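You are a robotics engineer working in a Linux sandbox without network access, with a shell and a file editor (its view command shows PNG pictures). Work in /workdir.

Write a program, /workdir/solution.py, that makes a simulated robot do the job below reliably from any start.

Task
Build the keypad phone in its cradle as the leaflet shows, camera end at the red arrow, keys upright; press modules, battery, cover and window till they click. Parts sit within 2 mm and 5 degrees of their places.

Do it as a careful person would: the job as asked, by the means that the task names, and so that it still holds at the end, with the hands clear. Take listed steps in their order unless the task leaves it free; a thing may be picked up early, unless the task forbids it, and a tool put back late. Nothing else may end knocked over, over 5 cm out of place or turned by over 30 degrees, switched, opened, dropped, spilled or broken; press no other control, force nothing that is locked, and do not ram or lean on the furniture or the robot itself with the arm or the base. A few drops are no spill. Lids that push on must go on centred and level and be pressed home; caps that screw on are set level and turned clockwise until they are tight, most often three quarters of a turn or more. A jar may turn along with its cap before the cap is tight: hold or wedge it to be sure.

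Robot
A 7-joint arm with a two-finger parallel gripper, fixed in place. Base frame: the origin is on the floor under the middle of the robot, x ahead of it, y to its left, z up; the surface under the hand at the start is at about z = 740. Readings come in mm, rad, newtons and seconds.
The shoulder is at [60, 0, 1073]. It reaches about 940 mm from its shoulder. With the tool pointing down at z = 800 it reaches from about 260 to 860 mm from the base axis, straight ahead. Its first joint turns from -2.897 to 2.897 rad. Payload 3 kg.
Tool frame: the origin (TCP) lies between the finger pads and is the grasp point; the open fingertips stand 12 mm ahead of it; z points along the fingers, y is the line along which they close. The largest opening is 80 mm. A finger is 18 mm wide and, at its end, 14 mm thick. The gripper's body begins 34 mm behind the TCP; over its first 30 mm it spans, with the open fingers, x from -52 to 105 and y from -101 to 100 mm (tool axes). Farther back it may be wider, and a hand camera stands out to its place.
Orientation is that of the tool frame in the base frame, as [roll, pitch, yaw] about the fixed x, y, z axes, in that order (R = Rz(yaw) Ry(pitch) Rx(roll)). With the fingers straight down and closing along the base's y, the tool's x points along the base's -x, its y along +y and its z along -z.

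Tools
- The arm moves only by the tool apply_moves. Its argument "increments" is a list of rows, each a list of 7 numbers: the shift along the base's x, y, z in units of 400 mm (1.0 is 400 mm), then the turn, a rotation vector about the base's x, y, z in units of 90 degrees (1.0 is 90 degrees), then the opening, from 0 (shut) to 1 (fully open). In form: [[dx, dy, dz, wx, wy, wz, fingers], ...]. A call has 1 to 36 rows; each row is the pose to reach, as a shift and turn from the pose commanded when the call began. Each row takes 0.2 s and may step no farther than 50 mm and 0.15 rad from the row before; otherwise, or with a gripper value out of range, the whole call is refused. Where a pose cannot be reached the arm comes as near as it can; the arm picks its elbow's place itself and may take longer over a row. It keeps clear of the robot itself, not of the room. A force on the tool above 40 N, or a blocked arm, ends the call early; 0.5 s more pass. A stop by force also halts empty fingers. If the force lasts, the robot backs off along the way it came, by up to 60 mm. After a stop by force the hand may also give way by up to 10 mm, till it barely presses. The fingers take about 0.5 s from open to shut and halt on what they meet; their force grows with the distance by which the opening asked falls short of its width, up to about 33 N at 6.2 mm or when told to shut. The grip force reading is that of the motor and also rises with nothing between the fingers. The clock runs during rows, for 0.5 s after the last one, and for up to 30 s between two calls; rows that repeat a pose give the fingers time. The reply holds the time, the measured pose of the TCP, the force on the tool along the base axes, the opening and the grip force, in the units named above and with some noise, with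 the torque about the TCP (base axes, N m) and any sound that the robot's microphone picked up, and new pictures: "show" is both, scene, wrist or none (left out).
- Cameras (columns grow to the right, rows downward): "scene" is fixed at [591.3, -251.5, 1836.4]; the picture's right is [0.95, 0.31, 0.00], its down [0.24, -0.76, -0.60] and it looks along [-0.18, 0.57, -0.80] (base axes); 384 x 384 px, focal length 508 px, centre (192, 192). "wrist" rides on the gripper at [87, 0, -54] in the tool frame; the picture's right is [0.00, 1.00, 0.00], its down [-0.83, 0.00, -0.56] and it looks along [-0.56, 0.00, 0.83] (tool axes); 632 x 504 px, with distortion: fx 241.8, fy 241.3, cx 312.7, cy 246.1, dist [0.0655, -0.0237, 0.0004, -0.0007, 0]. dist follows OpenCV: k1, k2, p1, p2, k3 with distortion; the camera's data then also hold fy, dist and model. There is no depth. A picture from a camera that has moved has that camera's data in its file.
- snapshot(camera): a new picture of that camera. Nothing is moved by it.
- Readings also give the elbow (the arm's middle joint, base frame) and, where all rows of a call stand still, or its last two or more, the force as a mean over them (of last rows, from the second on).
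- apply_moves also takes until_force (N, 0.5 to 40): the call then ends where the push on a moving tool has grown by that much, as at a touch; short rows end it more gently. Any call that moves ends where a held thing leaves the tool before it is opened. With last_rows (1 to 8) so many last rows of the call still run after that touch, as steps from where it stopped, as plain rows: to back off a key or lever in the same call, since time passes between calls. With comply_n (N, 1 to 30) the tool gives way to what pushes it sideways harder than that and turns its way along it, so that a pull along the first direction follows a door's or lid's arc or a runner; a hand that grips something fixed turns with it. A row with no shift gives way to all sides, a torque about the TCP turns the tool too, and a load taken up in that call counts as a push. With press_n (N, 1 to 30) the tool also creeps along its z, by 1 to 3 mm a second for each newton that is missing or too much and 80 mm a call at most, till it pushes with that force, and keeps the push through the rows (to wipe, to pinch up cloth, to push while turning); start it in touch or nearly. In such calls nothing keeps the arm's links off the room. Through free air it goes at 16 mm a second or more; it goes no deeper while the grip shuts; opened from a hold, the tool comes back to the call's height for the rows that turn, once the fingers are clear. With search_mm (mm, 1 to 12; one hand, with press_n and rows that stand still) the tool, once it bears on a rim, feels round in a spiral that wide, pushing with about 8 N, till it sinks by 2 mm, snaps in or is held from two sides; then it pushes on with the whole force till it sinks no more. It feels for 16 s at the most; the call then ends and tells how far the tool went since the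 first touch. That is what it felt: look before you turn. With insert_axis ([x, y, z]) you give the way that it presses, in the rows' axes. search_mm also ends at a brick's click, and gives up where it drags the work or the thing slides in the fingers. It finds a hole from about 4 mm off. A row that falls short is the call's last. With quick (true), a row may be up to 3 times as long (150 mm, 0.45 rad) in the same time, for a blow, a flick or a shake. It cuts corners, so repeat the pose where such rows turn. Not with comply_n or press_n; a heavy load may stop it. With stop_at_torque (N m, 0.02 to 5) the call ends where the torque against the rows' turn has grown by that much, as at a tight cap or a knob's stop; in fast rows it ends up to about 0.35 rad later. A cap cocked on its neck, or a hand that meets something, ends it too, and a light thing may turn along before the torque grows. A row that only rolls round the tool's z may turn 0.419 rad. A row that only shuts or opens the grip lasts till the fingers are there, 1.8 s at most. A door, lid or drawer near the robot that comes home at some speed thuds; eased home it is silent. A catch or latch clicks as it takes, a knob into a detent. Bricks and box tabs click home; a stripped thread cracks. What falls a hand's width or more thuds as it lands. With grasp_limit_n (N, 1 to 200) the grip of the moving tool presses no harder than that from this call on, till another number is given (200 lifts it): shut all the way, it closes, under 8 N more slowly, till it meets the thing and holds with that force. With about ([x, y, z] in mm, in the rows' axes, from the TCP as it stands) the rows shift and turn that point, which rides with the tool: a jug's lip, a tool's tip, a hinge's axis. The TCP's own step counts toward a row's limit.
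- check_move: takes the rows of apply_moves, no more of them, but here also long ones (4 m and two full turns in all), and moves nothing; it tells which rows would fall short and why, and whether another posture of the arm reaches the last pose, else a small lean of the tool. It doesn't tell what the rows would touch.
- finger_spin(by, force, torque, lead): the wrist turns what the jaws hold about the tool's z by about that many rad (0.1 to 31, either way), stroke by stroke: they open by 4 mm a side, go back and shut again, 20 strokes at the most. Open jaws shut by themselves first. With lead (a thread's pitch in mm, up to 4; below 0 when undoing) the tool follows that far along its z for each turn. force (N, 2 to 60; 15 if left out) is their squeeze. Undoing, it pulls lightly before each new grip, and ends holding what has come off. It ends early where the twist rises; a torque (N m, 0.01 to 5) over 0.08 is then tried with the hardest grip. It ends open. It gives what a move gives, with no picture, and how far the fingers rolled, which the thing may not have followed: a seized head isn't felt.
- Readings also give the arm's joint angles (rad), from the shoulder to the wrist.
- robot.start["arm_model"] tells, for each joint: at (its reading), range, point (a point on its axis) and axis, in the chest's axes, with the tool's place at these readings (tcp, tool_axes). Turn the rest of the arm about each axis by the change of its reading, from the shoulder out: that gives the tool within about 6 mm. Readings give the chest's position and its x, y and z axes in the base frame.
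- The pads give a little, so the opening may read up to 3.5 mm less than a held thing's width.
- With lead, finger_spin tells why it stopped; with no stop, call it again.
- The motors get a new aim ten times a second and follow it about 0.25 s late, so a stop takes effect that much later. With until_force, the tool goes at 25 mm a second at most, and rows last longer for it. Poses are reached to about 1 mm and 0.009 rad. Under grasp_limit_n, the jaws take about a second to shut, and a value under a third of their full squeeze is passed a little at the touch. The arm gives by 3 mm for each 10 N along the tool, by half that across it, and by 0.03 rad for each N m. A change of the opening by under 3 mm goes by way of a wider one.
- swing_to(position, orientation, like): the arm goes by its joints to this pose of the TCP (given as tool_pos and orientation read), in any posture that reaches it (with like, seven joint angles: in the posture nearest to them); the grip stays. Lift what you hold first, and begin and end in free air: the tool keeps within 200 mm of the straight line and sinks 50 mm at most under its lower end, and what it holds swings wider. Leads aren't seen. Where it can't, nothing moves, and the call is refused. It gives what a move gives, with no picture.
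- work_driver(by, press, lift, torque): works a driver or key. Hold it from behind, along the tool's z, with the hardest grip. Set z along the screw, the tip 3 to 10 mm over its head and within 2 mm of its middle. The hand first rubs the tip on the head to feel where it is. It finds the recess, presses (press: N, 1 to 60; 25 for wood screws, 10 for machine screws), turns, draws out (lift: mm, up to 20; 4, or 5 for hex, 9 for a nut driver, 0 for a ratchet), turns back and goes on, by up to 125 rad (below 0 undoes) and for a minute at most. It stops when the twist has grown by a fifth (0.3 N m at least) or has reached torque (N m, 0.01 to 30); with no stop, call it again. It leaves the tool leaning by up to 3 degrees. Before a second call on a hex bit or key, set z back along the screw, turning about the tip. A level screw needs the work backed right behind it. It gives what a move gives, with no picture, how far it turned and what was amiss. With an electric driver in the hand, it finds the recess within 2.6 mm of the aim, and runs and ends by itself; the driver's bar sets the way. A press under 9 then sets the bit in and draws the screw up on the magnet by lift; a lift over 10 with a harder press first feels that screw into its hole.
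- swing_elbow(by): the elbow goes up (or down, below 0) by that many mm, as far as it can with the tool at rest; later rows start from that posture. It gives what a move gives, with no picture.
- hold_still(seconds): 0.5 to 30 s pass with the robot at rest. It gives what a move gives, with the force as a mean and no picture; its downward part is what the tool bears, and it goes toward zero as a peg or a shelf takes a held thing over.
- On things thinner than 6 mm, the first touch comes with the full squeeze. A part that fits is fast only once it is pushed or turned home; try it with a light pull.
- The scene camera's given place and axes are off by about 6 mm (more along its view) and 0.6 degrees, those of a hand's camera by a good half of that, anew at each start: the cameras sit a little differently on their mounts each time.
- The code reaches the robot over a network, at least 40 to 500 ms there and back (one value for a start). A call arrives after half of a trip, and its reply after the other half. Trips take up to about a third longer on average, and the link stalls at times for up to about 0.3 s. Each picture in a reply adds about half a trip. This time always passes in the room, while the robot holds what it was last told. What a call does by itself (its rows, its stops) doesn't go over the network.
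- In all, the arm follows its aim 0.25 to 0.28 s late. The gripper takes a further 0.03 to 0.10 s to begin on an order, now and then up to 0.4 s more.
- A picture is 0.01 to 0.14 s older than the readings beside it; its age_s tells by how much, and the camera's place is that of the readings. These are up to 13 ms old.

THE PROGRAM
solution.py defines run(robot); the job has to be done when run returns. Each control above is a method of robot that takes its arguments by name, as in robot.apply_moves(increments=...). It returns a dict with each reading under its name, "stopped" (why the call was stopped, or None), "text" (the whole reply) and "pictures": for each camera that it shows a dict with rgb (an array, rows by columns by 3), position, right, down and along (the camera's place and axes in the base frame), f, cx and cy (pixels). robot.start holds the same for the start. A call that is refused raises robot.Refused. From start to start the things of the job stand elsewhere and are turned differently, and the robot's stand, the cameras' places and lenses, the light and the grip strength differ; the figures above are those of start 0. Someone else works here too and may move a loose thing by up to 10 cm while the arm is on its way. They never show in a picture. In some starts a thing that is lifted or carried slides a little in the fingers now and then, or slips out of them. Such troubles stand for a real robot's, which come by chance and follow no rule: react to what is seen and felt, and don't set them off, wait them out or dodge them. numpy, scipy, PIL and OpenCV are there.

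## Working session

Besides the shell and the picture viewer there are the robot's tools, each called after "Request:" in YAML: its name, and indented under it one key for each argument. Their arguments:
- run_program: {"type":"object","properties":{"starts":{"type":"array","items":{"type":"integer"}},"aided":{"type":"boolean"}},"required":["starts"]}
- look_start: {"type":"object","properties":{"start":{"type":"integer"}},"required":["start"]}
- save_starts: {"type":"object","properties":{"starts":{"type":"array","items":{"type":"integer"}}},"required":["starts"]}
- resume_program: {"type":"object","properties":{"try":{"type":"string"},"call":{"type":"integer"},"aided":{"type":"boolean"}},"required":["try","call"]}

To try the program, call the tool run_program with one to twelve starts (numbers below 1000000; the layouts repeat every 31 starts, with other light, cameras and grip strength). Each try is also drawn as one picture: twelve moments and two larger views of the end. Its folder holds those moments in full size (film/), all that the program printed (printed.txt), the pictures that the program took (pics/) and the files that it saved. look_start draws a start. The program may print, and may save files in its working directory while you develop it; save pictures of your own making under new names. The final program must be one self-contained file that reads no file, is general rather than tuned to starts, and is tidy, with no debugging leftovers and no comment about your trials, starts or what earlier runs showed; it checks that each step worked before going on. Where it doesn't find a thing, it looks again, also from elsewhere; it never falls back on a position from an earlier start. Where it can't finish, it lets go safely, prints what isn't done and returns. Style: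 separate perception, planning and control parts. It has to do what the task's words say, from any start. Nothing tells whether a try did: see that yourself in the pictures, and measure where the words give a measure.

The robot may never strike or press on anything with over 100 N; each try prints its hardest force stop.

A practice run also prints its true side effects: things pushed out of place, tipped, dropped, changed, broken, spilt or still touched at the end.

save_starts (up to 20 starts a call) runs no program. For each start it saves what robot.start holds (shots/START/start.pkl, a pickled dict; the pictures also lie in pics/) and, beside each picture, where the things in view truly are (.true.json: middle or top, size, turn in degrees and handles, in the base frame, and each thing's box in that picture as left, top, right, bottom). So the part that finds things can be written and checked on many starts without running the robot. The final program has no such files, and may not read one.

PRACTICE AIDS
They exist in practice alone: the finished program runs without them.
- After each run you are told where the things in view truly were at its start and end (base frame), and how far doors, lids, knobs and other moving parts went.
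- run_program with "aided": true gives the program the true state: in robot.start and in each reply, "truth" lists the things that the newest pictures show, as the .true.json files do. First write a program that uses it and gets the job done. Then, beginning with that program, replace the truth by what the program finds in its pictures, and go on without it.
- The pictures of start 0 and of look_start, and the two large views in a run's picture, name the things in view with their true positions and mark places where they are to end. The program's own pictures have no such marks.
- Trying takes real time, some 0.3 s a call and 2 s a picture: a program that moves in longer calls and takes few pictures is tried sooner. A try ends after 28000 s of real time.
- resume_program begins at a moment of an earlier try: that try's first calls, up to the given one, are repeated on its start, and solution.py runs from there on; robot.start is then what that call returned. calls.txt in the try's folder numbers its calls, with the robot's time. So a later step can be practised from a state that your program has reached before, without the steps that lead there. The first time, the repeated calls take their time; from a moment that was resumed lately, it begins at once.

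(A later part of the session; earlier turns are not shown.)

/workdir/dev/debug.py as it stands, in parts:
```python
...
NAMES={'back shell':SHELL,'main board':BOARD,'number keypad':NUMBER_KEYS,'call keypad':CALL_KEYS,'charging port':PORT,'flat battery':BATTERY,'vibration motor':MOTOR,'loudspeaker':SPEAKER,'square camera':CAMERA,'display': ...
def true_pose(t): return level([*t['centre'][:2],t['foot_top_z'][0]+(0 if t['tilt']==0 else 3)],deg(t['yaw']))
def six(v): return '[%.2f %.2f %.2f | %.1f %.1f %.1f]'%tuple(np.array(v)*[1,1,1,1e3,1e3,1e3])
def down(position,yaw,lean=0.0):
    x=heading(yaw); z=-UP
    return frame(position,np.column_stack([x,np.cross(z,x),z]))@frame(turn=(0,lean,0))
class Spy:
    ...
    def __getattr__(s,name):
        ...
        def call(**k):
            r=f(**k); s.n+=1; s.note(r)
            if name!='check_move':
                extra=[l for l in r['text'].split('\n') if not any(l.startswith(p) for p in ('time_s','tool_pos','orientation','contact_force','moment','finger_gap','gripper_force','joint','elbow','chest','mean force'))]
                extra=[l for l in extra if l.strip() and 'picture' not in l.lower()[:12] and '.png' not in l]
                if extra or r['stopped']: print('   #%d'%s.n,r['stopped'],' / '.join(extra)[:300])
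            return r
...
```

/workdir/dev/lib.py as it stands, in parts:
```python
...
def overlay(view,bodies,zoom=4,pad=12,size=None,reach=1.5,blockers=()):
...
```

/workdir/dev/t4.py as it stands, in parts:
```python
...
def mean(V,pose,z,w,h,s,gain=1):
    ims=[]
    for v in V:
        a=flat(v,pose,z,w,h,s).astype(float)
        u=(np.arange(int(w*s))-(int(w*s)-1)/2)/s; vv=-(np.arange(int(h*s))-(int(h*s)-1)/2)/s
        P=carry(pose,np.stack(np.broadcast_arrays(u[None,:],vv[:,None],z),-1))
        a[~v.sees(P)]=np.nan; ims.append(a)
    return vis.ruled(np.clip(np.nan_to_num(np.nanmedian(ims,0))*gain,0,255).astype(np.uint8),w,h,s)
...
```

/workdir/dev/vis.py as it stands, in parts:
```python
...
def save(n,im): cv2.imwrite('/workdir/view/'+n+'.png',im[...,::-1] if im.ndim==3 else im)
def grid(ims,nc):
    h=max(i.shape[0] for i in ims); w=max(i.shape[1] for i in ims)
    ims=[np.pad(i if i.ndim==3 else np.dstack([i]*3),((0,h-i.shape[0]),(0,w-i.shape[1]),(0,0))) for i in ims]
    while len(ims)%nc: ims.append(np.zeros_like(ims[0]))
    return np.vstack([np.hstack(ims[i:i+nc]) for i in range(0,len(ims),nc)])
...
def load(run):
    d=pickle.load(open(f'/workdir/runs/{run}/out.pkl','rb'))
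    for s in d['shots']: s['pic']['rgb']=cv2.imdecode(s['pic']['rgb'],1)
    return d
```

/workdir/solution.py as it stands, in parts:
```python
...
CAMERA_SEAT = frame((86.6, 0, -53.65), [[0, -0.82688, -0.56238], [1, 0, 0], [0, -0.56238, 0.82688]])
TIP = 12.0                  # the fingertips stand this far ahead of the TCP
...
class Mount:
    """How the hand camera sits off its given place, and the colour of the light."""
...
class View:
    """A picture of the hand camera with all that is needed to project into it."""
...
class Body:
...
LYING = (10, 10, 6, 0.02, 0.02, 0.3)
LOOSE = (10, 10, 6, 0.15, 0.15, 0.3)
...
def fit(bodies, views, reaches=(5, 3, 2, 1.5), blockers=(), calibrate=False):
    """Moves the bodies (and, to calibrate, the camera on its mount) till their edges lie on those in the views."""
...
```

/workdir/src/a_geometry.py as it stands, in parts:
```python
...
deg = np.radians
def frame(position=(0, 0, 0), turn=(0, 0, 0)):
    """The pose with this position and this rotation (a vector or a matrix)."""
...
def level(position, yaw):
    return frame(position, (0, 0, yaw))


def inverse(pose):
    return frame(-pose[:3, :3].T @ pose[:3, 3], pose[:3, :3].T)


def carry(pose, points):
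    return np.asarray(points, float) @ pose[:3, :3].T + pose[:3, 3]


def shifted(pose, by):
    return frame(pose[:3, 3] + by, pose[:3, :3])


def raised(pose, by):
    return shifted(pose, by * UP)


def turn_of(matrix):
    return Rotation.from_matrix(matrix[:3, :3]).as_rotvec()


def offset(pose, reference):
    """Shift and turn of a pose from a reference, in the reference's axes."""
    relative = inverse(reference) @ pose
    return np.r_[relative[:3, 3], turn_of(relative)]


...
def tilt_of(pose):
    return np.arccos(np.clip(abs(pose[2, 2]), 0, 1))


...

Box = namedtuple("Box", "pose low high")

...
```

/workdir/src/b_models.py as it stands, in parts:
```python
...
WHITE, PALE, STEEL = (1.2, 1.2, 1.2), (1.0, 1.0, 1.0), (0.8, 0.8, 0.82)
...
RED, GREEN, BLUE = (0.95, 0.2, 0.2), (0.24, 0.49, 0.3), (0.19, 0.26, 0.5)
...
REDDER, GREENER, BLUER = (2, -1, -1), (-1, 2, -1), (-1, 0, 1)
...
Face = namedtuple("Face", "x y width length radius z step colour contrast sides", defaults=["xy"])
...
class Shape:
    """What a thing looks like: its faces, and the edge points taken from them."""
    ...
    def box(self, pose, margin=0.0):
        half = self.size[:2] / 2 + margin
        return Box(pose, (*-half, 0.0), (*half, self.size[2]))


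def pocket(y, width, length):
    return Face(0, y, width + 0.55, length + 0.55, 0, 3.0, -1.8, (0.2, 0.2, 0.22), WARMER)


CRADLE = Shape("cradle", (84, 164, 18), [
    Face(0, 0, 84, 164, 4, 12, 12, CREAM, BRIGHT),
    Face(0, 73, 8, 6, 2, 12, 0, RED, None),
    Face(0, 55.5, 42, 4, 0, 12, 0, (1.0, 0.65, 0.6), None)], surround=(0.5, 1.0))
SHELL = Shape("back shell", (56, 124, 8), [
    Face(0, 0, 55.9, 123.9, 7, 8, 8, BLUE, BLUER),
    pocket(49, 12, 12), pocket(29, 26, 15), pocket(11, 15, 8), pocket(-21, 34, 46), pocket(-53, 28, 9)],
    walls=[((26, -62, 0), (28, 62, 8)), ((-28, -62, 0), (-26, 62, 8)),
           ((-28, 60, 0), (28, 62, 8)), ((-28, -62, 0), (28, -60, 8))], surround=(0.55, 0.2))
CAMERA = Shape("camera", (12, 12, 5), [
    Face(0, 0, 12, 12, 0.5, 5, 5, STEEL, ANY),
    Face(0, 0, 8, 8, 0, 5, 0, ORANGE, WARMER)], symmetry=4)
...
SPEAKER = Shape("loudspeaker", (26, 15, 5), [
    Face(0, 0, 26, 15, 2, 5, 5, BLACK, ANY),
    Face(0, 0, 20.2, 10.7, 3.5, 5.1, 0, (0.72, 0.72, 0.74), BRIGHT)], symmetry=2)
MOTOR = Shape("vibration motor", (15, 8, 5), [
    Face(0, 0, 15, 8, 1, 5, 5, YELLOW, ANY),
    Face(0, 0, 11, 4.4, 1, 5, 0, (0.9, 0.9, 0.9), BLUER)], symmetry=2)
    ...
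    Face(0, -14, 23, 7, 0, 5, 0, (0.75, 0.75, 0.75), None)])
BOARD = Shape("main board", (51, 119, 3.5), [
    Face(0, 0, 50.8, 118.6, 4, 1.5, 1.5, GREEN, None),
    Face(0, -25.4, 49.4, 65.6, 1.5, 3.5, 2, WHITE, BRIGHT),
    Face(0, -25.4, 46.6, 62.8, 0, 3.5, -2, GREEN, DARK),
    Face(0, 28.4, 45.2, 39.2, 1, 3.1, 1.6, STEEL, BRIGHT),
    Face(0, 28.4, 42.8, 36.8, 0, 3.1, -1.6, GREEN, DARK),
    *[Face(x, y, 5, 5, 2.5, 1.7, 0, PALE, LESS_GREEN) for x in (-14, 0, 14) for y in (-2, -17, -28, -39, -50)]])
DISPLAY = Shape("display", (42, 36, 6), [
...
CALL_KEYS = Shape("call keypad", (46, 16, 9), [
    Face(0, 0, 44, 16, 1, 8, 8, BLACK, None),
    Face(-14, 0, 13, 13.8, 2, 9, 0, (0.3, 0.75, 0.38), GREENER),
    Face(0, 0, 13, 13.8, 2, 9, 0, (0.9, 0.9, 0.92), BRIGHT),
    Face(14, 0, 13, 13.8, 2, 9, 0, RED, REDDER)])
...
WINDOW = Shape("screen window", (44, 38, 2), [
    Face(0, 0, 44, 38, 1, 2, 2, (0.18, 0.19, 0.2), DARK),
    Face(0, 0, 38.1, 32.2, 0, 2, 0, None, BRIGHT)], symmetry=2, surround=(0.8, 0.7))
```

View /workdir/view/leafz.png

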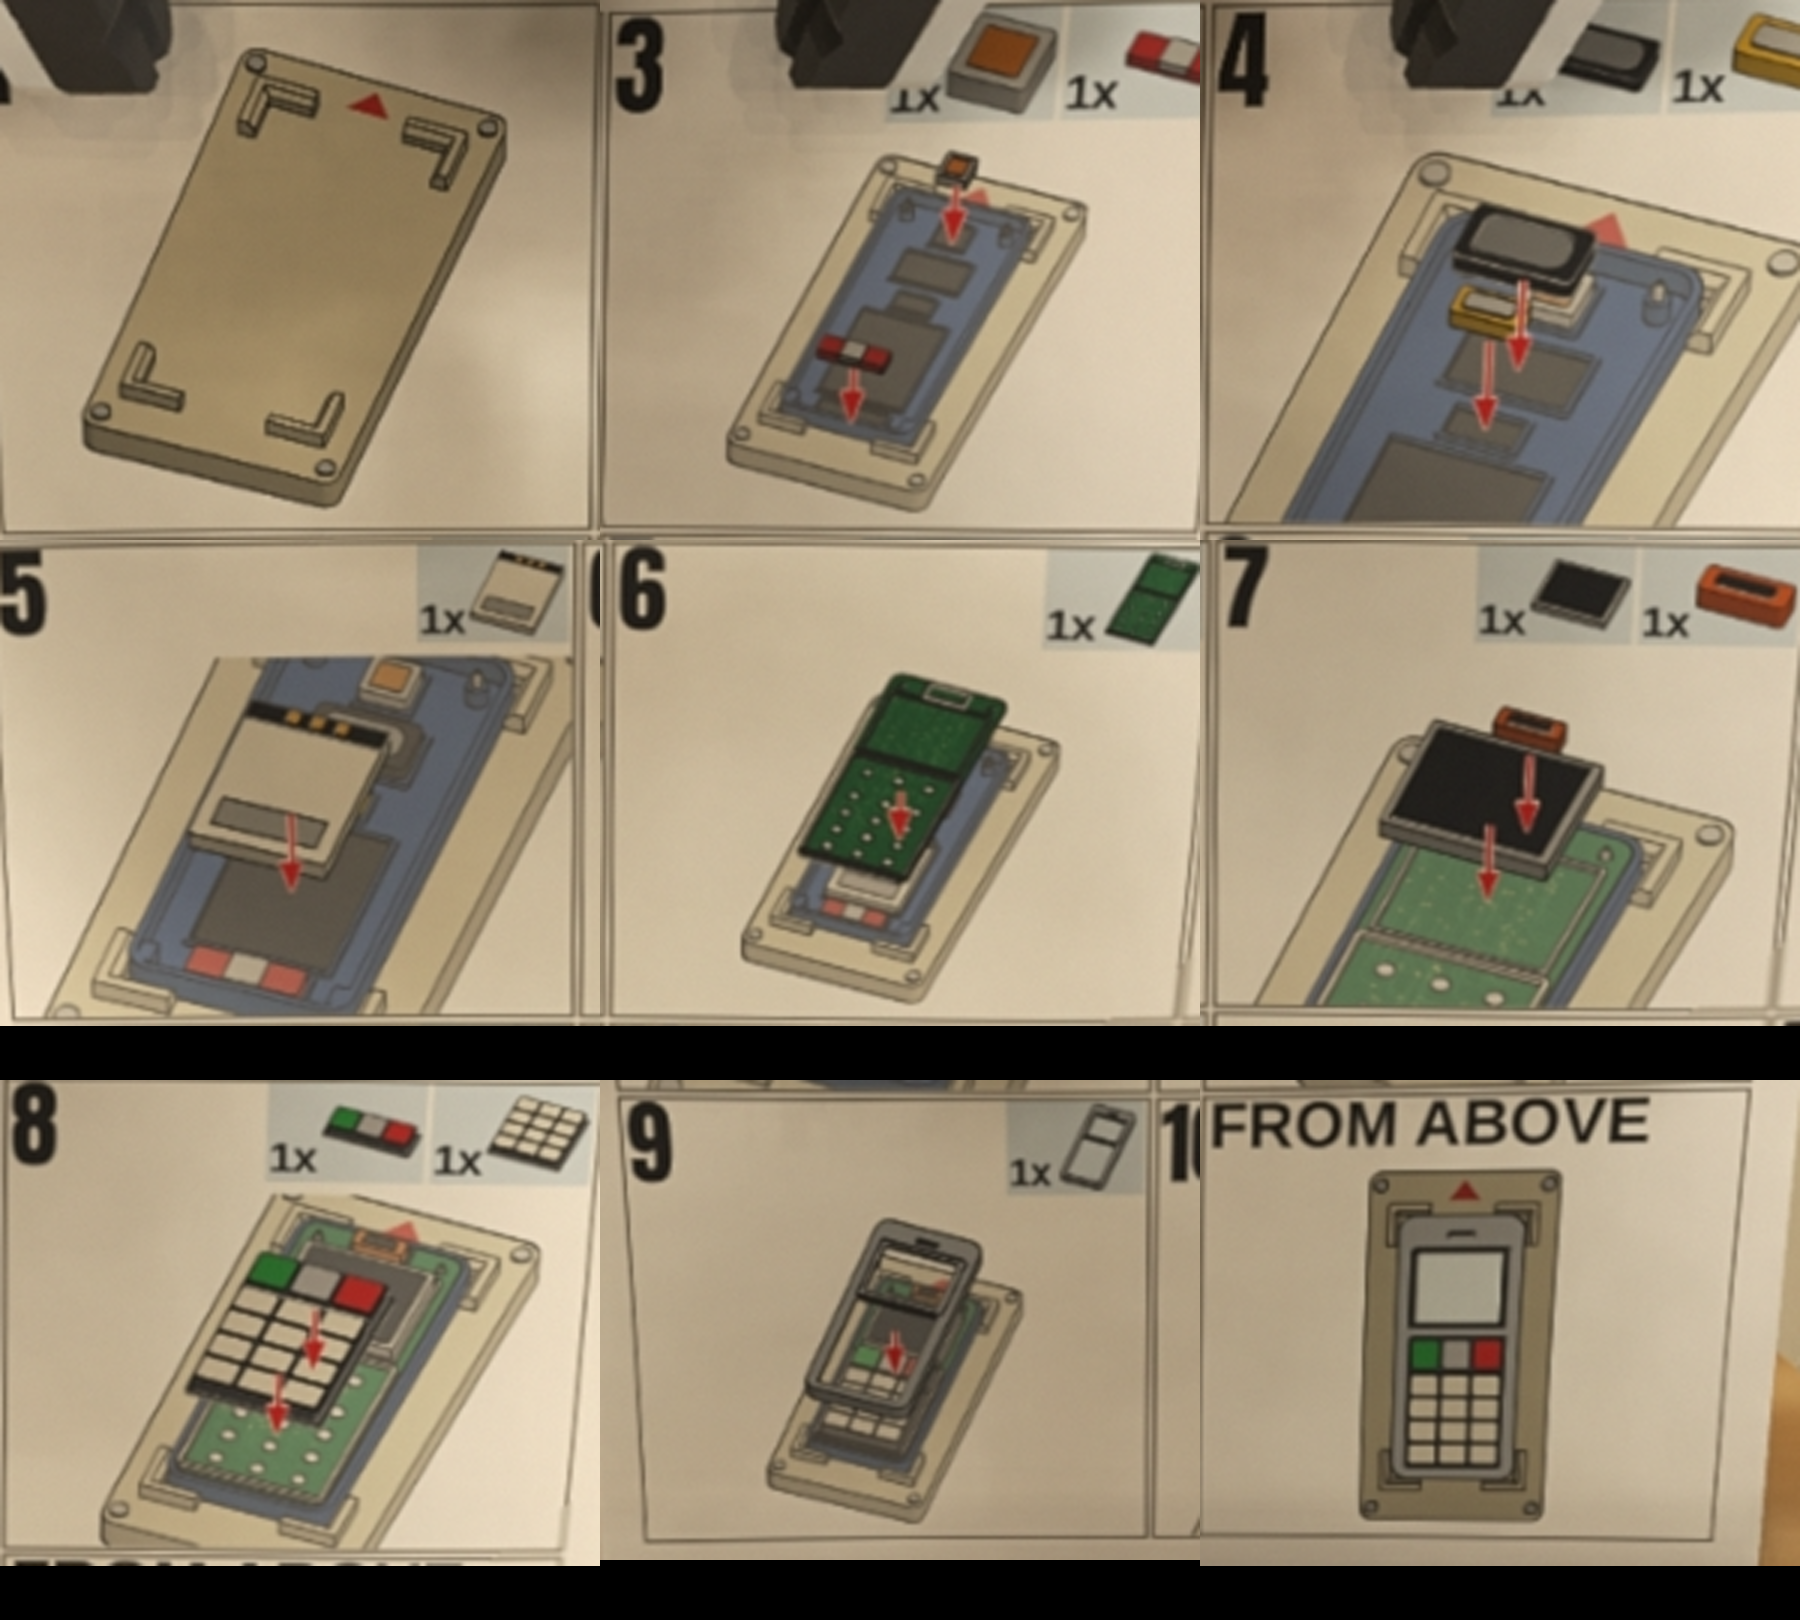

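```bash
cd /workdir && python - <<'E'
import re
s=open('src/b_models.py').read()
s=s.replace("width + 0.55, length + 0.55, 0, 3.0, -1.8,","width + 0.55, length + 0.55, 0, 4.5, -1.8,")
s=s.replace('''SHELL = Shape("back shell", (56, 124, 8), [
    Face(0, 0, 55.9, 123.9, 7, 8, 8, BLUE, BLUER),''','''SHELL = Shape("back shell", (56, 124, 9.5), [
    Face(0, 0, 55.9, 123.9, 7, 9.5, 8, BLUE, BLUER),''')
s=s.replace('''((26, -62, 0), (28, 62, 8)), ((-28, -62, 0), (-26, 62, 8)),
           ((-28, 60, 0), (28, 62, 8)), ((-28, -62, 0), (28, -60, 8))]''','''((26, -62, 1.5), (28, 62, 9.5)), ((-28, -62, 1.5), (-26, 62, 9.5)),
           ((-28, 60, 1.5), (28, 62, 9.5)), ((-28, -62, 1.5), (28, -60, 9.5))]''')
s=s.replace('(51, 119, 3.5)','(51, 119, 4.2)').replace('118.6, 4, 1.5, 1.5,','118.6, 4, 2.2, 1.5,').replace('65.6, 1.5, 3.5, 2,','65.6, 1.5, 4.2, 2,').replace('62.8, 0, 3.5, -2,','62.8, 0, 4.2, -2,').replace('39.2, 1, 3.1,','39.2, 1, 3.8,').replace('36.8, 0, 3.1,','36.8, 0, 3.8,').replace('2.5, 1.7, 0, PALE','2.5, 2.4, 0, PALE')
open('src/b_models.py','w').write(s)
E
cat > src/f_arm.py <<'E'
# ======================================================================================
# Control
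# ======================================================================================

class Arm:
    """The robot, moved by absolute poses of its tool."""

    GIVE = 0.3              # mm by which the arm gives along the tool for each newton

    def __init__(self, robot):
        self.robot, self.mount = robot, Mount()
        self.chance = np.random.default_rng(0)
        self.bias = np.zeros(3)
        self.opening = min(robot.start["finger_gap"], 80.0)
        self.snaps = self.pops = 0
        self.read(robot.start)
        self.aim = self.tool

    def read(self, reply):
        """Takes in a reply.  The tool's pose is kept in the frame in which the hand camera's place is given."""
        self.reply, self.gap, self.view = reply, reply["finger_gap"], None
        self.joints = np.array(reply["joint angles"])
        self.force = np.array(reply.get("mean force") or reply["contact_force"], float)
        text = reply.get("text") or ""
        heard = " ".join(line for line in text.splitlines() if line.startswith("heard"))
        self.snaps += heard.count("snap") + heard.count("click")
        self.pops += heard.count("pop")
        self.halted = bool(reply.get("stopped")) or "out of reach" in text
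        picture = (reply.get("pictures") or {}).get("wrist")
        if picture is None:
            self.tool = frame(reply["tool_pos"] + self.bias, Rotation.from_euler("xyz", reply["orientation"]).as_matrix())
        else:
            self.view = View(picture, self.gap, self.mount)
            self.tool, self.bias = self.view.tool, self.view.tool[:3, 3] - reply["tool_pos"]

    def rows_to(self, poses):
        return [[*((pose[:3, 3] - self.aim[:3, 3]) / 400).tolist(),
                 *(turn_of(pose[:3, :3] @ self.aim[:3, :3].T) / (np.pi / 2)).tolist(),
                 float(np.clip(self.opening / 80, 0, 1))] for pose in poses]

    def send(self, poses, **options):
        """One call.  Rows count from the pose last commanded, which is not reported and so is followed here."""
        self.read(self.robot.apply_moves(increments=self.rows_to(poses), **options))
        loaded = np.linalg.norm(self.force) > 2.5
        if self.halted:
            self.aim = self.tool
        elif "press_n" in options:
            self.aim = raised(self.tool, -self.GIVE * self.force[2])
        elif loaded:
            self.aim = poses[-1]
        else:
            lag = offset(self.tool, poses[-1])
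            lag *= 0.35 if np.linalg.norm(lag[:3]) < 2 else 1
            self.aim = poses[-1] @ frame(lag[:3], lag[3:])
        return not self.halted

    def move(self, *waypoints, step=40.0, turn=0.13, opening=None, rest=0, look=False, **options):
        """Goes through the waypoints in straight lines; tells whether nothing halted it."""
        if opening is not None:
            self.opening = opening
        poses = interpolate([self.aim, *waypoints], step, turn) or [self.aim]
        poses += poses[-1:] * max(rest, look)
        while poses:
            batch, poses = poses[:36], poses[36:]
            if not self.send(batch, **({"show": "wrist"} if look and not poses else {}), **options):
                return False
        return True

    def glide(self, *waypoints, step=4.0, **options):
        """Like move, but with the compliant controller, whose short steps land more exactly."""
        return self.move(*waypoints, step=step, comply_n=30, **options)

    def look(self, *waypoints, **options):
        self.move(*waypoints, look=True, **options)
        if self.view is None:
            self.move(look=True)
        return self.view

    def settle(self, target, tolerance=0.2, lever=20.0, tries=10):
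        """Brings the tool to rest on the target.  Tiny steps are not followed, so each try swings out and back."""
        self.glide(target, rest=1)
        for count in range(tries):
            error = offset(self.tool, target)
            if np.hypot(*error[:2]) + lever * max(abs(error[5]) - 0.004, 0) < tolerance * (1 + count / tries):
                return True
            aim = self.aim @ frame(-error[:3] / (1.5 + count), -error[3:] / (1.5 + count))
            swing = self.chance.choice((-1, 1), 3) * self.chance.uniform(1.3, 2.5, 3)
            swing[:2] *= np.abs(self.tool[:2, 3] - target[:2, 3]) > tolerance / 2
            self.send([shifted(aim, (*swing[:2], 0)), aim], comply_n=30)
        return False
E
cat >> src/a_geometry.py <<'E'
E
python - <<'E'
s=open('/workdir/src/a_geometry.py').read()
s=s.replace('''Box = namedtuple("Box", "pose low high")''','''def interpolate(waypoints, step, turn):
    """Poses along the straight lines between the waypoints, at most `step` and `turn` apart, without the first."""
    poses = []
    for here, there in zip(waypoints, waypoints[1:]):
        shift, spin = there[:3, 3] - here[:3, 3], turn_of(there[:3, :3] @ here[:3, :3].T)
        count = max(1, int(np.ceil(max(np.linalg.norm(shift) / step, np.linalg.norm(spin) / turn))))
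        poses += [frame(here[:3, 3] + shift * k, frame(turn=spin * k)[:3, :3] @ here[:3, :3])
                  for k in np.arange(1, count + 1) / count]
    return poses


Box = namedtuple("Box", "pose low high")''')
open('/workdir/src/a_geometry.py','w').write(s)
s=open('/workdir/dev/debug.py').read()
s=s.replace("and '.png' not in l]","and '.png' not in l and not l.startswith('stops so far')]")
open('/workdir/dev/debug.py','w').write(s)
E
cat > dev/mech.py <<'E'
def tr(n):
    t=robot.T[[k for k,s in NAMES.items() if s is n][0]]; return t['centre'],t['yaw'],t['tilt'],t['foot_top_z']
def setup(r,state=None):
    global robot,arm,B
    robot=Spy(r); arm=Arm(robot); T=robot.T
    if state:
        st=pickle.load(open(state,'rb')); arm.mount.error,arm.mount.tint=st['error'],st['tint']; arm.bias=st['bias']; arm.read(r.start); arm.aim=st['aim']; arm.opening=st['opening']; robot.n=st['n']
        B={s:Body(s,st['poses'][s.name],LYING) for s in [*NAMES.values(),CRADLE]}; robot.T.update({**st['T'],**robot.T})
        return st.get('extra')
    def over(c,h,head,lean):
        R=down((0,0,0),head+np.pi,deg(lean)); return arm.look(shifted(R,np.array([c[0],c[1],745+h])-carry(R,CAMERA_SEAT[:3,3])))
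    cr=level((417.7,487.2,740),deg(-45)); head=deg(45)
    V=[over(carry(cr,(u,-30,0)),270,head,16) for u in (0,-210,210)]
    arm.mount.tint=np.median(V[0].rgb[485:495,250:380].reshape(-1,3),0); arm.mount.tint/=arm.mount.tint.mean()
    F=pickle.load(open('/workdir/dev/fits.pkl','rb'))['010_start10'][2]
    B={sh:Body(sh,true_pose(T[n]) if T[n]['tilt']==0 else F[n],(1,1,0.7 if T[n]['tilt']==0 else 3,*([0.002 if T[n]['tilt']==0 else 0.1]*2),0.02)) for n,sh in NAMES.items()}
    B[CRADLE]=Body(CRADLE,cr,(2,2,.7,.002,.002,.02))
    big=[B[s] for s in (SHELL,BOARD,WINDOW,CRADLE,SPEAKER,CALL_KEYS)]
    fit(big,V,(8,6,4,3,2),calibrate=True)
    for a in (90,0,-90):
        P=down(carry(cr,(0,0,110)),head+np.pi+deg(a)); V.append(arm.look(P@frame((-60,0,0))))
    fit(big,V,(4,3,2),calibrate=True); fit(list(B.values()),V,(3,2,1.5),calibrate=True); print(six(offset(arm.mount.error,np.eye(4))))
    print(' '.join('%s %.2f %.1f;'%(s.name,b.match,b.pose[2,3]) for s,b in B.items()))
    arm.move(down(carry(cr,(0,0,90)),head+np.pi))
def mark(extra=None):
    print('MARK',robot.n)
    pickle.dump(dict(error=arm.mount.error,tint=arm.mount.tint,bias=arm.bias,aim=arm.aim,opening=arm.opening,n=robot.n,T=robot.T,extra=extra,poses={s.name:b.pose for s,b in B.items()}),open('state%d.pkl'%robot.n,'wb'))
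def grip_pose(x,y,tip,phi): return down((x,y,tip+TIP),deg(phi))
def up(z): return raised(arm.aim,max(0,z-arm.aim[2,3]))
def pick(sh,G,width,force=15):
    b=B[sh]; t=b.pose@G
    A=arm.look(up(max(t[2,3]+25,800)),raised(t@frame((-65,0,0)),25),opening=width+6)
    b.spread=np.array(LYING) if tilt_of(b.pose)<0.01 else np.array(LOOSE); b.prior=b.pose; fit([b],[A],(4,3,2))
    t=b.pose@G
    Bv=arm.look(raised(t,25),raised(t,8)); fit([b],[A,Bv],(3,2,1.5))
    print('pick',sh.name,b.pose[:3,3],round(b.match,2))
    t=b.pose@G; arm.glide(raised(t,4),t,rest=2)
    for k in range(4):
        e=offset(arm.tool,t)
        if abs(e[2])<.25 and abs(e[1])<.5: break
        arm.send([raised(arm.aim,2),arm.aim@frame(-e[:3]/2)],comply_n=30)
    print('  at',k,six(offset(arm.tool,t)),arm.force)
    arm.move(opening=0,grasp_limit_n=force,rest=6); print('  shut',arm.gap,arm.reply['gripper_force'],arm.force,six(offset(arm.tool,t)))
    held=inverse(arm.tool)@b.pose
    v=arm.look(raised(arm.aim,20),step=8)
    h=Body(sh,v.tool@held,(1,1,.15,.02,.02,.05)); fit([h],[v],(3,2,1.5)); print('  held',six(offset(h.pose,v.tool@held)),round(h.match,2),arm.gap)
    return inverse(v.tool)@h.pose
def bring(sh,held,base,seat,fixed=()):
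    t=base.pose@seat@inverse(held)
    A=arm.look(up(t[2,3]+25),raised(t@frame((-65,0,0)),25),step=25)
    base.prior=base.pose; base.spread=np.array((2,2,.5,.003,.003,.02))
    blk=lambda v:[sh.box(v.tool@held,.5)]+[s.box(B[s].pose,.3) for s in fixed]
    A.blockers+=blk(A); fit([base],[A],(4,3,2))
    t=base.pose@seat@inverse(held)
    v=arm.look(raised(t,25),raised(t,10),step=25)
    h=Body(sh,v.tool@held,(1,1,.15,.02,.02,.05)); fit([h],[v],(3,2,1.5)); print('  held',six(offset(h.pose,v.tool@held)),round(h.match,2),arm.gap)
    held=inverse(v.tool)@h.pose
    v.blockers+=blk(v); fit([base],[A,v],(3,2,1.5)); print('  base',base.pose[:3,3],round(base.match,2))
    return held
def where(tag,held,goal): print('  '+tag,six(offset(arm.tool@held,goal)),arm.force,arm.gap,robot.n)
def inspect(sh,base,seat,t):
    arm.move(raised(t,10),step=4)
    Bv=arm.look(raised(t,15),opening=70); A=arm.look(raised(t,25),raised(t@frame((-65,0,0)),25))
    b=Body(sh,base.pose@seat,(2,2,2,.2,.2,.1)); fit([b],[A,Bv],(3,2,1.5)); print('  lies',six(offset(b.pose,base.pose@seat)),round(b.match,2),tr(sh)); B[sh]=b
E
cat > dev/e4.py <<'E'
def run(r):
    setup(r); mark()
    seat=frame((0,0,12)); base=B[CRADLE]
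    held=bring(SHELL,pick(SHELL,grip_pose(0,0,4.5,270),56,25),base,seat); goal=base.pose@seat; t=goal@inverse(held)
    arm.settle(raised(t,7),.5); arm.glide(raised(t,-1),step=1.5,rest=2); where('down',held,goal)
    arm.move(opening=60,rest=3); inspect(SHELL,base,seat,t); mark()
    base=B[SHELL]
    for sh,G,w,y,off in ((CAMERA,grip_pose(0,-7,3,270),12,49,(.8,.5,0)),(SPEAKER,grip_pose(0,0,3,180),15,29,(0,0,0)),(MOTOR,grip_pose(0,-7,3,270),15,11,(-.6,.6,0))):
        seat=frame((0,y,2.2)); held=bring(sh,pick(sh,G,w,25),base,seat); goal=base.pose@seat; t=goal@frame(off)@inverse(held)
        ok=arm.settle(raised(t,4)); where('hover %s'%ok,held,goal)
        for dz in (2.5,1.5,.5):
            arm.glide(raised(t,dz),step=.7,rest=2); where('down',held,goal)
        mark(held); n=arm.snaps
        arm.move(rest=2,press_n=10,search_mm=2); where('search',held,goal)
        arm.glide(raised(arm.aim,.3*arm.force[2]-.5),rest=2); where('ease',held,goal)
        arm.move(opening=w+2,rest=3); where('open',held,goal); inspect(sh,base,seat,t); mark()
E
cat src/*.py dev/debug.py dev/mech.py dev/e4.py > solution.py; python -c "import solution"
```

```text
(no output)
```

Request:
run_program:
  starts: [10]
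  aided: true

```text
start 10: the program ran to its end; ended at 188 s after 88 calls; force stops 0; side effects: none; picture: runs/014_start10/film.png
truly, at the start (base frame, mm): back shell middle [360.0, 578.0, 751.0], turned -46.0 degrees; main board middle [283.0, 657.0, 756.0], turned -46.0 degrees; number keypad middle [401.0, 321.0, 758.0], turned -54.0 degrees; call keypad middle [456.0, 244.0, 758.0], turned -54.0 degrees; charging port middle [171.0, 499.0, 756.0], turned -46.0 degrees; flat battery middle [245.0, 466.0, 757.0], turned -46.0 degrees; vibration motor middle [122.0, 550.0, 756.0], turned -46.0 degrees; loudspeaker middle [214.0, 541.0, 756.0], turned -46.0 degrees; square camera middle [165.0, 591.0, 756.0], turned -46.0 degrees; display middle [512.0, 303.0, 757.0], turned -54.0 degrees; earpiece middle [550.0, 250.0, 757.0], turned -54.0 degrees; front cover middle [488.0, 395.0, 750.0], turned 112.0 degrees; screen window middle [605.0, 345.0, 755.0], turned -54.0 degrees; parts board middle [259.0, 574.0, 747.0], turned -46.0 degrees; parts board middle [517.0, 322.0, 747.0], turned -54.0 degrees; leaflet middle [640.0, 613.0, 873.0], turned -47.0 degrees
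truly, at the end (base frame, mm): back shell middle [417.0, 488.0, 758.0], turned -45.0 degrees; main board middle [283.0, 657.0, 756.0], turned -46.0 degrees; number keypad middle [401.0, 321.0, 758.0], turned -54.0 degrees; call keypad middle [456.0, 244.0, 758.0], turned -54.0 degrees; charging port middle [171.0, 499.0, 756.0], turned -46.0 degrees; flat battery middle [245.0, 466.0, 757.0], turned -46.0 degrees; vibration motor middle [425.0, 496.0, 756.0], turned -45.0 degrees; loudspeaker middle [438.0, 509.0, 758.0], turned -45.0 degrees; square camera middle [452.0, 523.0, 757.0], turned -45.0 degrees; display middle [512.0, 303.0, 757.0], turned -54.0 degrees; front cover middle [488.0, 395.0, 750.0], turned 112.0 degrees; screen window middle [605.0, 345.0, 755.0], turned -54.0 degrees; leaflet middle [640.0, 613.0, 873.0], turned -47.0 degrees; parts board middle [259.0, 574.0, 747.0], turned -46.0 degrees; parts board middle [517.0, 322.0, 747.0], turned -54.0 degrees
9] 0.74 ([449.0, 521.0, 758.0], -45.0, 11, [754.0, 761.0])
MARK 44
pick loudspeaker [214.29 540.93 754.76] 0.94
  at 3 [0.02 -0.28 0.18 | -2.3 4.4 -1.3] [-0.3 -0.1  0.1]
  shut 14.1 24.3 [-0.15  0.11 -0.02] [-0.05 -0.07 0.08 | -2.3 4.4 0.7]
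  held [0.42 -0.12 -0.05 | -1.3 10.7 -1.2] 0.96 14.1
  held [0.37 0.00 -0.03 | -1.2 -14.6 -0.7] 0.76 14.1
  base [417.35 487.39 751.9 ] 0.73
  hover True [-0.14 -0.01 4.26 | 0.0 -2.3 2.8] [-0.2  0.3  0. ] 14.1 60
  down [0.14 0.15 2.66 | 2.0 -2.3 2.8] [ 0.11 -0.23  1.57] 14.1 61
  down [0.14 0.29 2.46 | 2.0 -2.3 2.8] [-0.2  -0.06  2.46] 14.1 62
  down [0.01 0.83 2.26 | 0.0 6.7 2.8] [-0.31 -0.55  4.56] 14.1 63
MARK 63
   #64 stopped in row 3: it sank and bears again, or is held from two sides; the commanded pose is now the measured one the tool went since the first touch: [0.7, 0.2, -1.0] / heard: snap / stopped in row 3: it sank and bears again, or is held from two sides; the commanded pose is now the measured one
  search [0.29 1.44 1.35 | 3.0 6.7 2.8] [0.23 0.05 7.13] 14.1 64
  ease [0.01 1.58 2.15 | 3.0 6.7 2.8] [ 0.06 -0.07  0.26] 14.1 65
  open [-0.27 2.01 2.25 | 3.0 6.7 2.8] [-0.1  -0.05  0.11] 17.1 66
  lies [0.54 -0.57 -0.82 | -265.6 -67.0 6.8] 0.41 ([438.0, 509.0, 758.0], -45.0, 0, [755.0, 760.0])
MARK 69
pick vibration motor [122.6  548.93 754.56] 0.98
  at 0 [-0.41 -0.07 0.20 | 0.4 4.3 -3.0] [-0.01  0.14  0.03]
  shut 13.8 24.0 [0.11 0.12 0.03] [-0.41 -0.07 0.20 | -1.6 4.3 -3.0]
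  held [-0.00 1.07 0.03 | -4.9 0.5 -2.7] 0.89 13.8
  held [-0.01 0.05 -0.00 | -1.6 0.6 -1.8] 0.97 13.8
  base [417.53 487.8  751.95] 0.82
  hover True [-0.62 0.48 4.52 | -1.1 0.6 4.1] [ 0.3 -0.6  0. ] 13.8 79
  down [-0.48 0.48 2.42 | -1.1 0.6 4.1] [ 0.16 -0.11 -0.02] 13.8 80
  down [-0.65 1.22 1.53 | 0.9 -3.6 -2.9] [-0.1  -0.46  0.5 ] 13.8 81
   #82 None heard: snap
  down [-0.09 0.65 0.43 | 0.9 -3.6 -2.9] [ 0.07 -1.31  0.63] 13.8 82
MARK 82
   #83 stopped in row 3: it sank and bears again, or is held from two sides; the commanded pose is now the measured one the tool went since the first touch: [0.0, -0.1, -0.4] / stopped in row 3: it sank and bears again, or is held from two sides; the commanded pose is now the measured one
  search [0.22 0.91 -0.28 | 23.9 -0.4 -2.9] [ 0.93 -1.07  7.92] 13.8 83
  ease [0.12 1.10 0.40 | 21.9 1.7 -2.9] [ 0.34  0.06 -0.49] 13.8 84
  open [0.05 1.17 0.40 | 21.9 1.7 -2.9] [-0.06 -0.17 -0.17] 16.7 85
  lies [0.18 -0.17 0.33 | -13.0 0.4 11.9] 0.97 ([425.0, 496.0, 756.0], -45.0, 0, [754.0, 759.0])
MARK 88
```

```bash
cd /workdir && head -36 runs/014_start10/printed.txt | cut -c1-260; ls runs/014_start10/pics | grep png | tr '\n' ' '
```

```text
[-0.26 1.71 6.90 | 0.7 0.5 6.5]
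back shell 0.83 745.5; main board 0.93 754.2; number keypad 0.98 753.9; call keypad 0.98 753.7; charging port 0.82 754.0; battery 0.96 754.9; vibration motor 0.00 754.0; loudspeaker 0.99 754.5; camera 0.88 754.5; display 0.94 753.9; earpiece 0.68 754.1; front 
MARK 7
pick back shell [360.01 577.2  744.95] 0.89
  at 0 [-0.23 0.09 0.20 | -1.5 3.7 3.3] [ 0.47  0.06 -0.43]
  shut 55.0 22.6 [0.07 0.1  0.04] [-0.16 0.02 0.10 | 5.5 -1.3 3.4]
  held [0.10 -0.37 0.45 | 0.1 1.4 -1.0] 0.86 55.0
  held [-0.07 0.05 0.01 | 1.8 1.0 0.2] 0.89 55.0
  base [417.99 487.34 740.13] 0.95
  down [0.02 0.36 -0.65 | 3.7 1.5 1.2] [-0.99 -0.18  2.39] 55.0 16
  lies [0.12 -0.07 -0.26 | 3.9 1.7 1.0] 0.92 ([418.0, 488.0, 758.0], -45.0, 0, [752.0, 765.0])
MARK 20
pick camera [165.89 590.8  753.82] 0.75
  at 2 [-0.49 -0.34 0.20 | -4.2 -1.4 -0.8] [-0.5  0.3  1.1]
  shut 10.9 22.0 [-0.1   0.11  0.23] [-0.56 -0.41 -0.00 | -4.2 -3.4 -0.8]
  held [0.45 0.93 0.04 | 0.2 1.5 -6.1] 1.0 10.9
  held [0.01 0.02 0.01 | 2.9 -0.2 -3.2] 1.0 10.9
  base [417.99 487.34 751.7 ] 0.93
  hover True [1.03 0.45 4.06 | 1.8 1.2 -1.3] [ 0.5 -0.6 -0.3] 10.9 35
  down [1.17 0.30 2.96 | 1.8 1.2 -1.3] [-0.11  0.45 -0.07] 10.9 36
  down [1.27 0.37 2.46 | 1.8 -0.8 -1.3] [-0.39 -0.05  1.85] 10.9 37
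  down [1.22 0.47 2.47 | 3.8 -0.8 -3.3] [-0.91 -0.81  4.36] 10.9 38
MARK 38
   #39 None the tool went since the first touch: [-3.3, 0.0, -2.6]
  search [-1.44 -1.44 -0.02 | 3.7 4.3 10.7] [ 0.78 -0.91  7.91] 10.9 39
  ease [-0.47 -2.58 -0.12 | 3.8 4.2 -6.3] [0.26 0.3  2.88] 10.9 40
  open [-0.65 -2.96 -1.13 | 1.8 2.2 -6.3] [ 0.38 -0.13  1.33] 14.6 41
  lies [-0.47 0.18 -0.87 | -53.9 -51.6 -50.9] 0.74 ([449.0, 521.0, 758.0], -45.0, 11, [754.0, 761.0])
MARK 44
pick loudspeaker [214.29 540.93 754.76] 0.94
  at 3 [0.02 -0.28 0.18 | -2.3 4.4 -1.3] [-0.3 -0.1  0.1]
  shut 14.1 24.3 [-0.15  0.11 -0.02] [-0.05 -0.07 0.08 | -2.3 4.4 0.7]
  held [0.42 -0.12 -0.05 | -1.3 10.7 -1.2] 0.96 14.1
  held [0.37 0.00 -0.03 | -1.2 -14.6 -0.7] 0.76 14.1
  base [417.35 487.39 751.9 ] 0.73
  hover True [-0.14 -0.01 4.26 | 0.0 -2.3 2.8] [-0.2  0.3  0. ] 14.1 60
000_scene.png 000_wrist.png 001_wrist.png 002_wrist.png 003_wrist.png 005_wrist.png 007_wrist.png 008_wrist.png 012_wrist.png 013_wrist.png 017_wrist.png 018_wrist.png 020_wrist.png 026_wrist.png 027_wrist.png 029_wrist.png 030_wrist.png 036_wrist.png 038_wrist.png 039_wrist.png 057_wrist.png 059_wrist.png 060_wrist.png 061_wrist.png 069_wrist.png 070_wrist.png 071_wrist.png 088_wrist.png 089_wrist.png 090_wrist.png 092_wrist.png 095_wrist.png 096_wrist.png 098_wrist.png 111_wrist.png 112_wrist.png 
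```

```bash
cd /workdir && cat runs/014_start10/pics/027_wrist.json | tr -d '\n ' | cut -c1-700; cat >> dev/lib.py <<'E'
import json,os
def state(run,n=None):
    fs=sorted(glob.glob(f'/workdir/runs/{run}/state*.pkl'),key=lambda f:int(f.split('state')[-1][:-4] or 0))
    return pickle.load(open(fs[-1] if n is None else f'/workdir/runs/{run}/state{n}.pkl','rb'))
def pic(run,n,mount=None,gap=80):
    p=json.load(open(f'/workdir/runs/{run}/pics/{n:03d}_wrist.json')); p['rgb']=cv2.imread(f'/workdir/runs/{run}/pics/{n:03d}_wrist.png')[...,::-1].copy()
    for k in ('position','right','down','along','dist'): p[k]=np.array(p[k])
    return View(p,gap,mount or Mount())
def mount_of(st):
    m=Mount(); m.error,m.tint=st['error'],st['tint']; return m
def six(v): return '[%.2f %.2f %.2f | %.1f %.1f %.1f]'%tuple(np.array(v)*[1,1,1,1e3,1e3,1e3])
E
cat > dev/t16.py <<'E'
from lib import *
run='014_start10'; st=state(run,20); m=mount_of(st)
A,Bv,H=[pic(run,n,m,g) for n,g in((26,18),(27,18),(29,11))]
b=Body(CAMERA,st['poses']['camera'],LYING); fit([b],[A],(4,3,2)); print(b.pose[:3,3],b.match); fit([b],[A,Bv],(3,2,1.5)); print(b.pose[:3,3],b.match)
ims=[overlay(v,[b],size=400,pad=25) for v in (A,Bv)]+[cv2.resize(pic(run,n).rgb[250:410,230:390],(400,400),interpolation=cv2.INTER_CUBIC) for n in (29,36,38)]+[cv2.resize(pic(run,39).rgb[130:290,230:390],(400,400),interpolation=cv2.INTER_CUBIC)]
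save('a',grid(ims,3))
E
cd dev; python t16.py
```

```text
{"position":[401.2,471.1,846.1],"right":[-0.7008,0.7133,-0.0067],"down":[0.5872,0.5823,0.5623],"along":[0.405,0.3901,-0.8269],"f":241.8,"cx":312.7,"cy":246.1,"fy":241.3,"dist":[0.0655,-0.0237,0.0004,-0.0007,0],"model":"radial","age_s":0.036}
[165.99 591.06 754.52] 0.0
[165.99 591.06 754.52] 0.0
```

View /workdir/view/a.png

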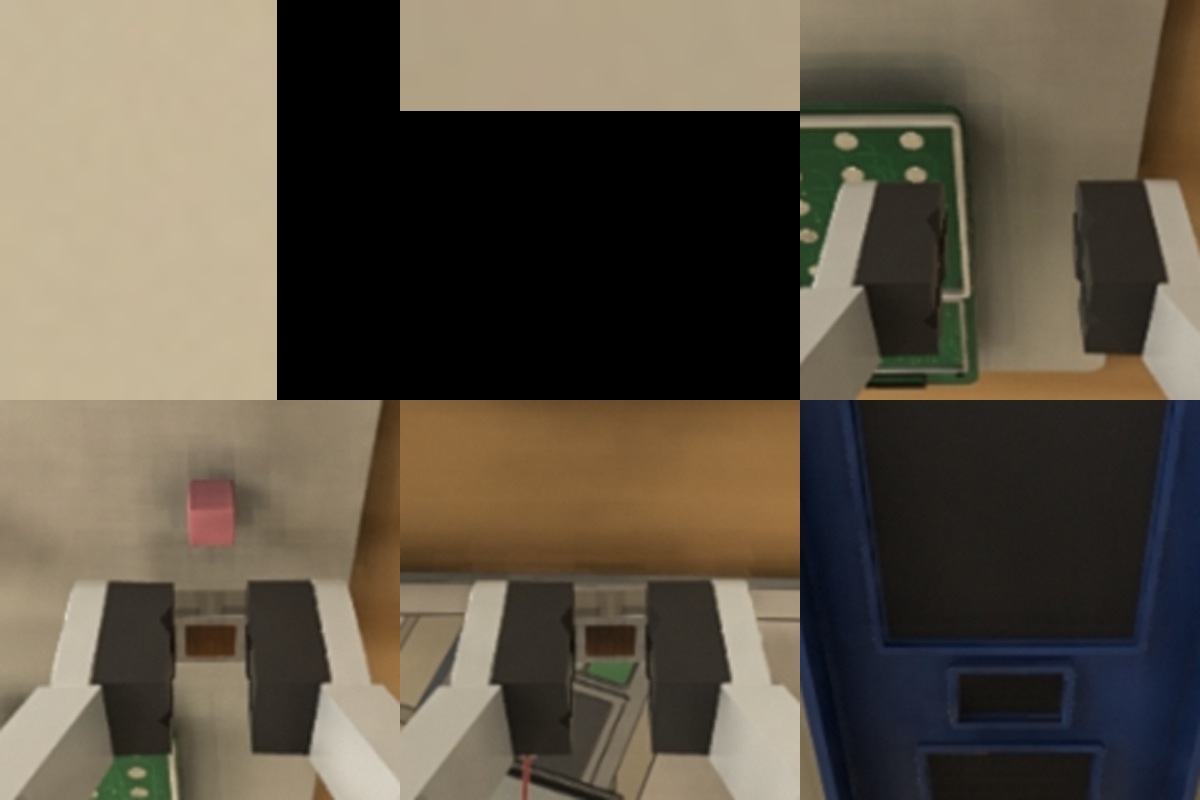

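```bash
cd /workdir && cat > dev/t16.py <<'E'
from lib import *
run='014_start10'; st=state(run,20); m=mount_of(st)
A,Bv,H=[pic(run,n,m,g) for n,g in((29,18),(30,18),(36,11))]
b=Body(CAMERA,st['poses']['camera'],LYING); fit([b],[A],(4,3,2)); print(b.pose[:3,3],b.match); fit([b],[A,Bv],(3,2,1.5)); print(b.pose[:3,3],b.match)
ims=[overlay(v,[b],size=450,pad=20) for v in (A,Bv)]
b=Body(CAMERA,st['poses']['camera'],LYING); fit([b],[A,Bv],(3,2,1.5)); print(b.pose[:3,3],b.match)
ims+=[overlay(v,[b],size=450,pad=20) for v in (Bv,)]
b=Body(CAMERA,state(run,44)['poses']['camera'],LYING)
ims+=[overlay(pic(run,n,m,70),[b],size=450,pad=20) for n in (57,59)]
b=Body(SHELL,state(run,44)['poses']['back shell'],LYING)
ims+=[overlay(pic(run,n,m,70),[b],size=450,pad=5) for n in (112,)]
save('a',grid(ims,3))
E
cd dev; python t16.py
```

```text
[165.99 590.87 753.42] 0.9508196721311475
[165.89 590.8  753.82] 0.7540983606557377
[165.79 590.68 754.5 ] 0.819672131147541
```

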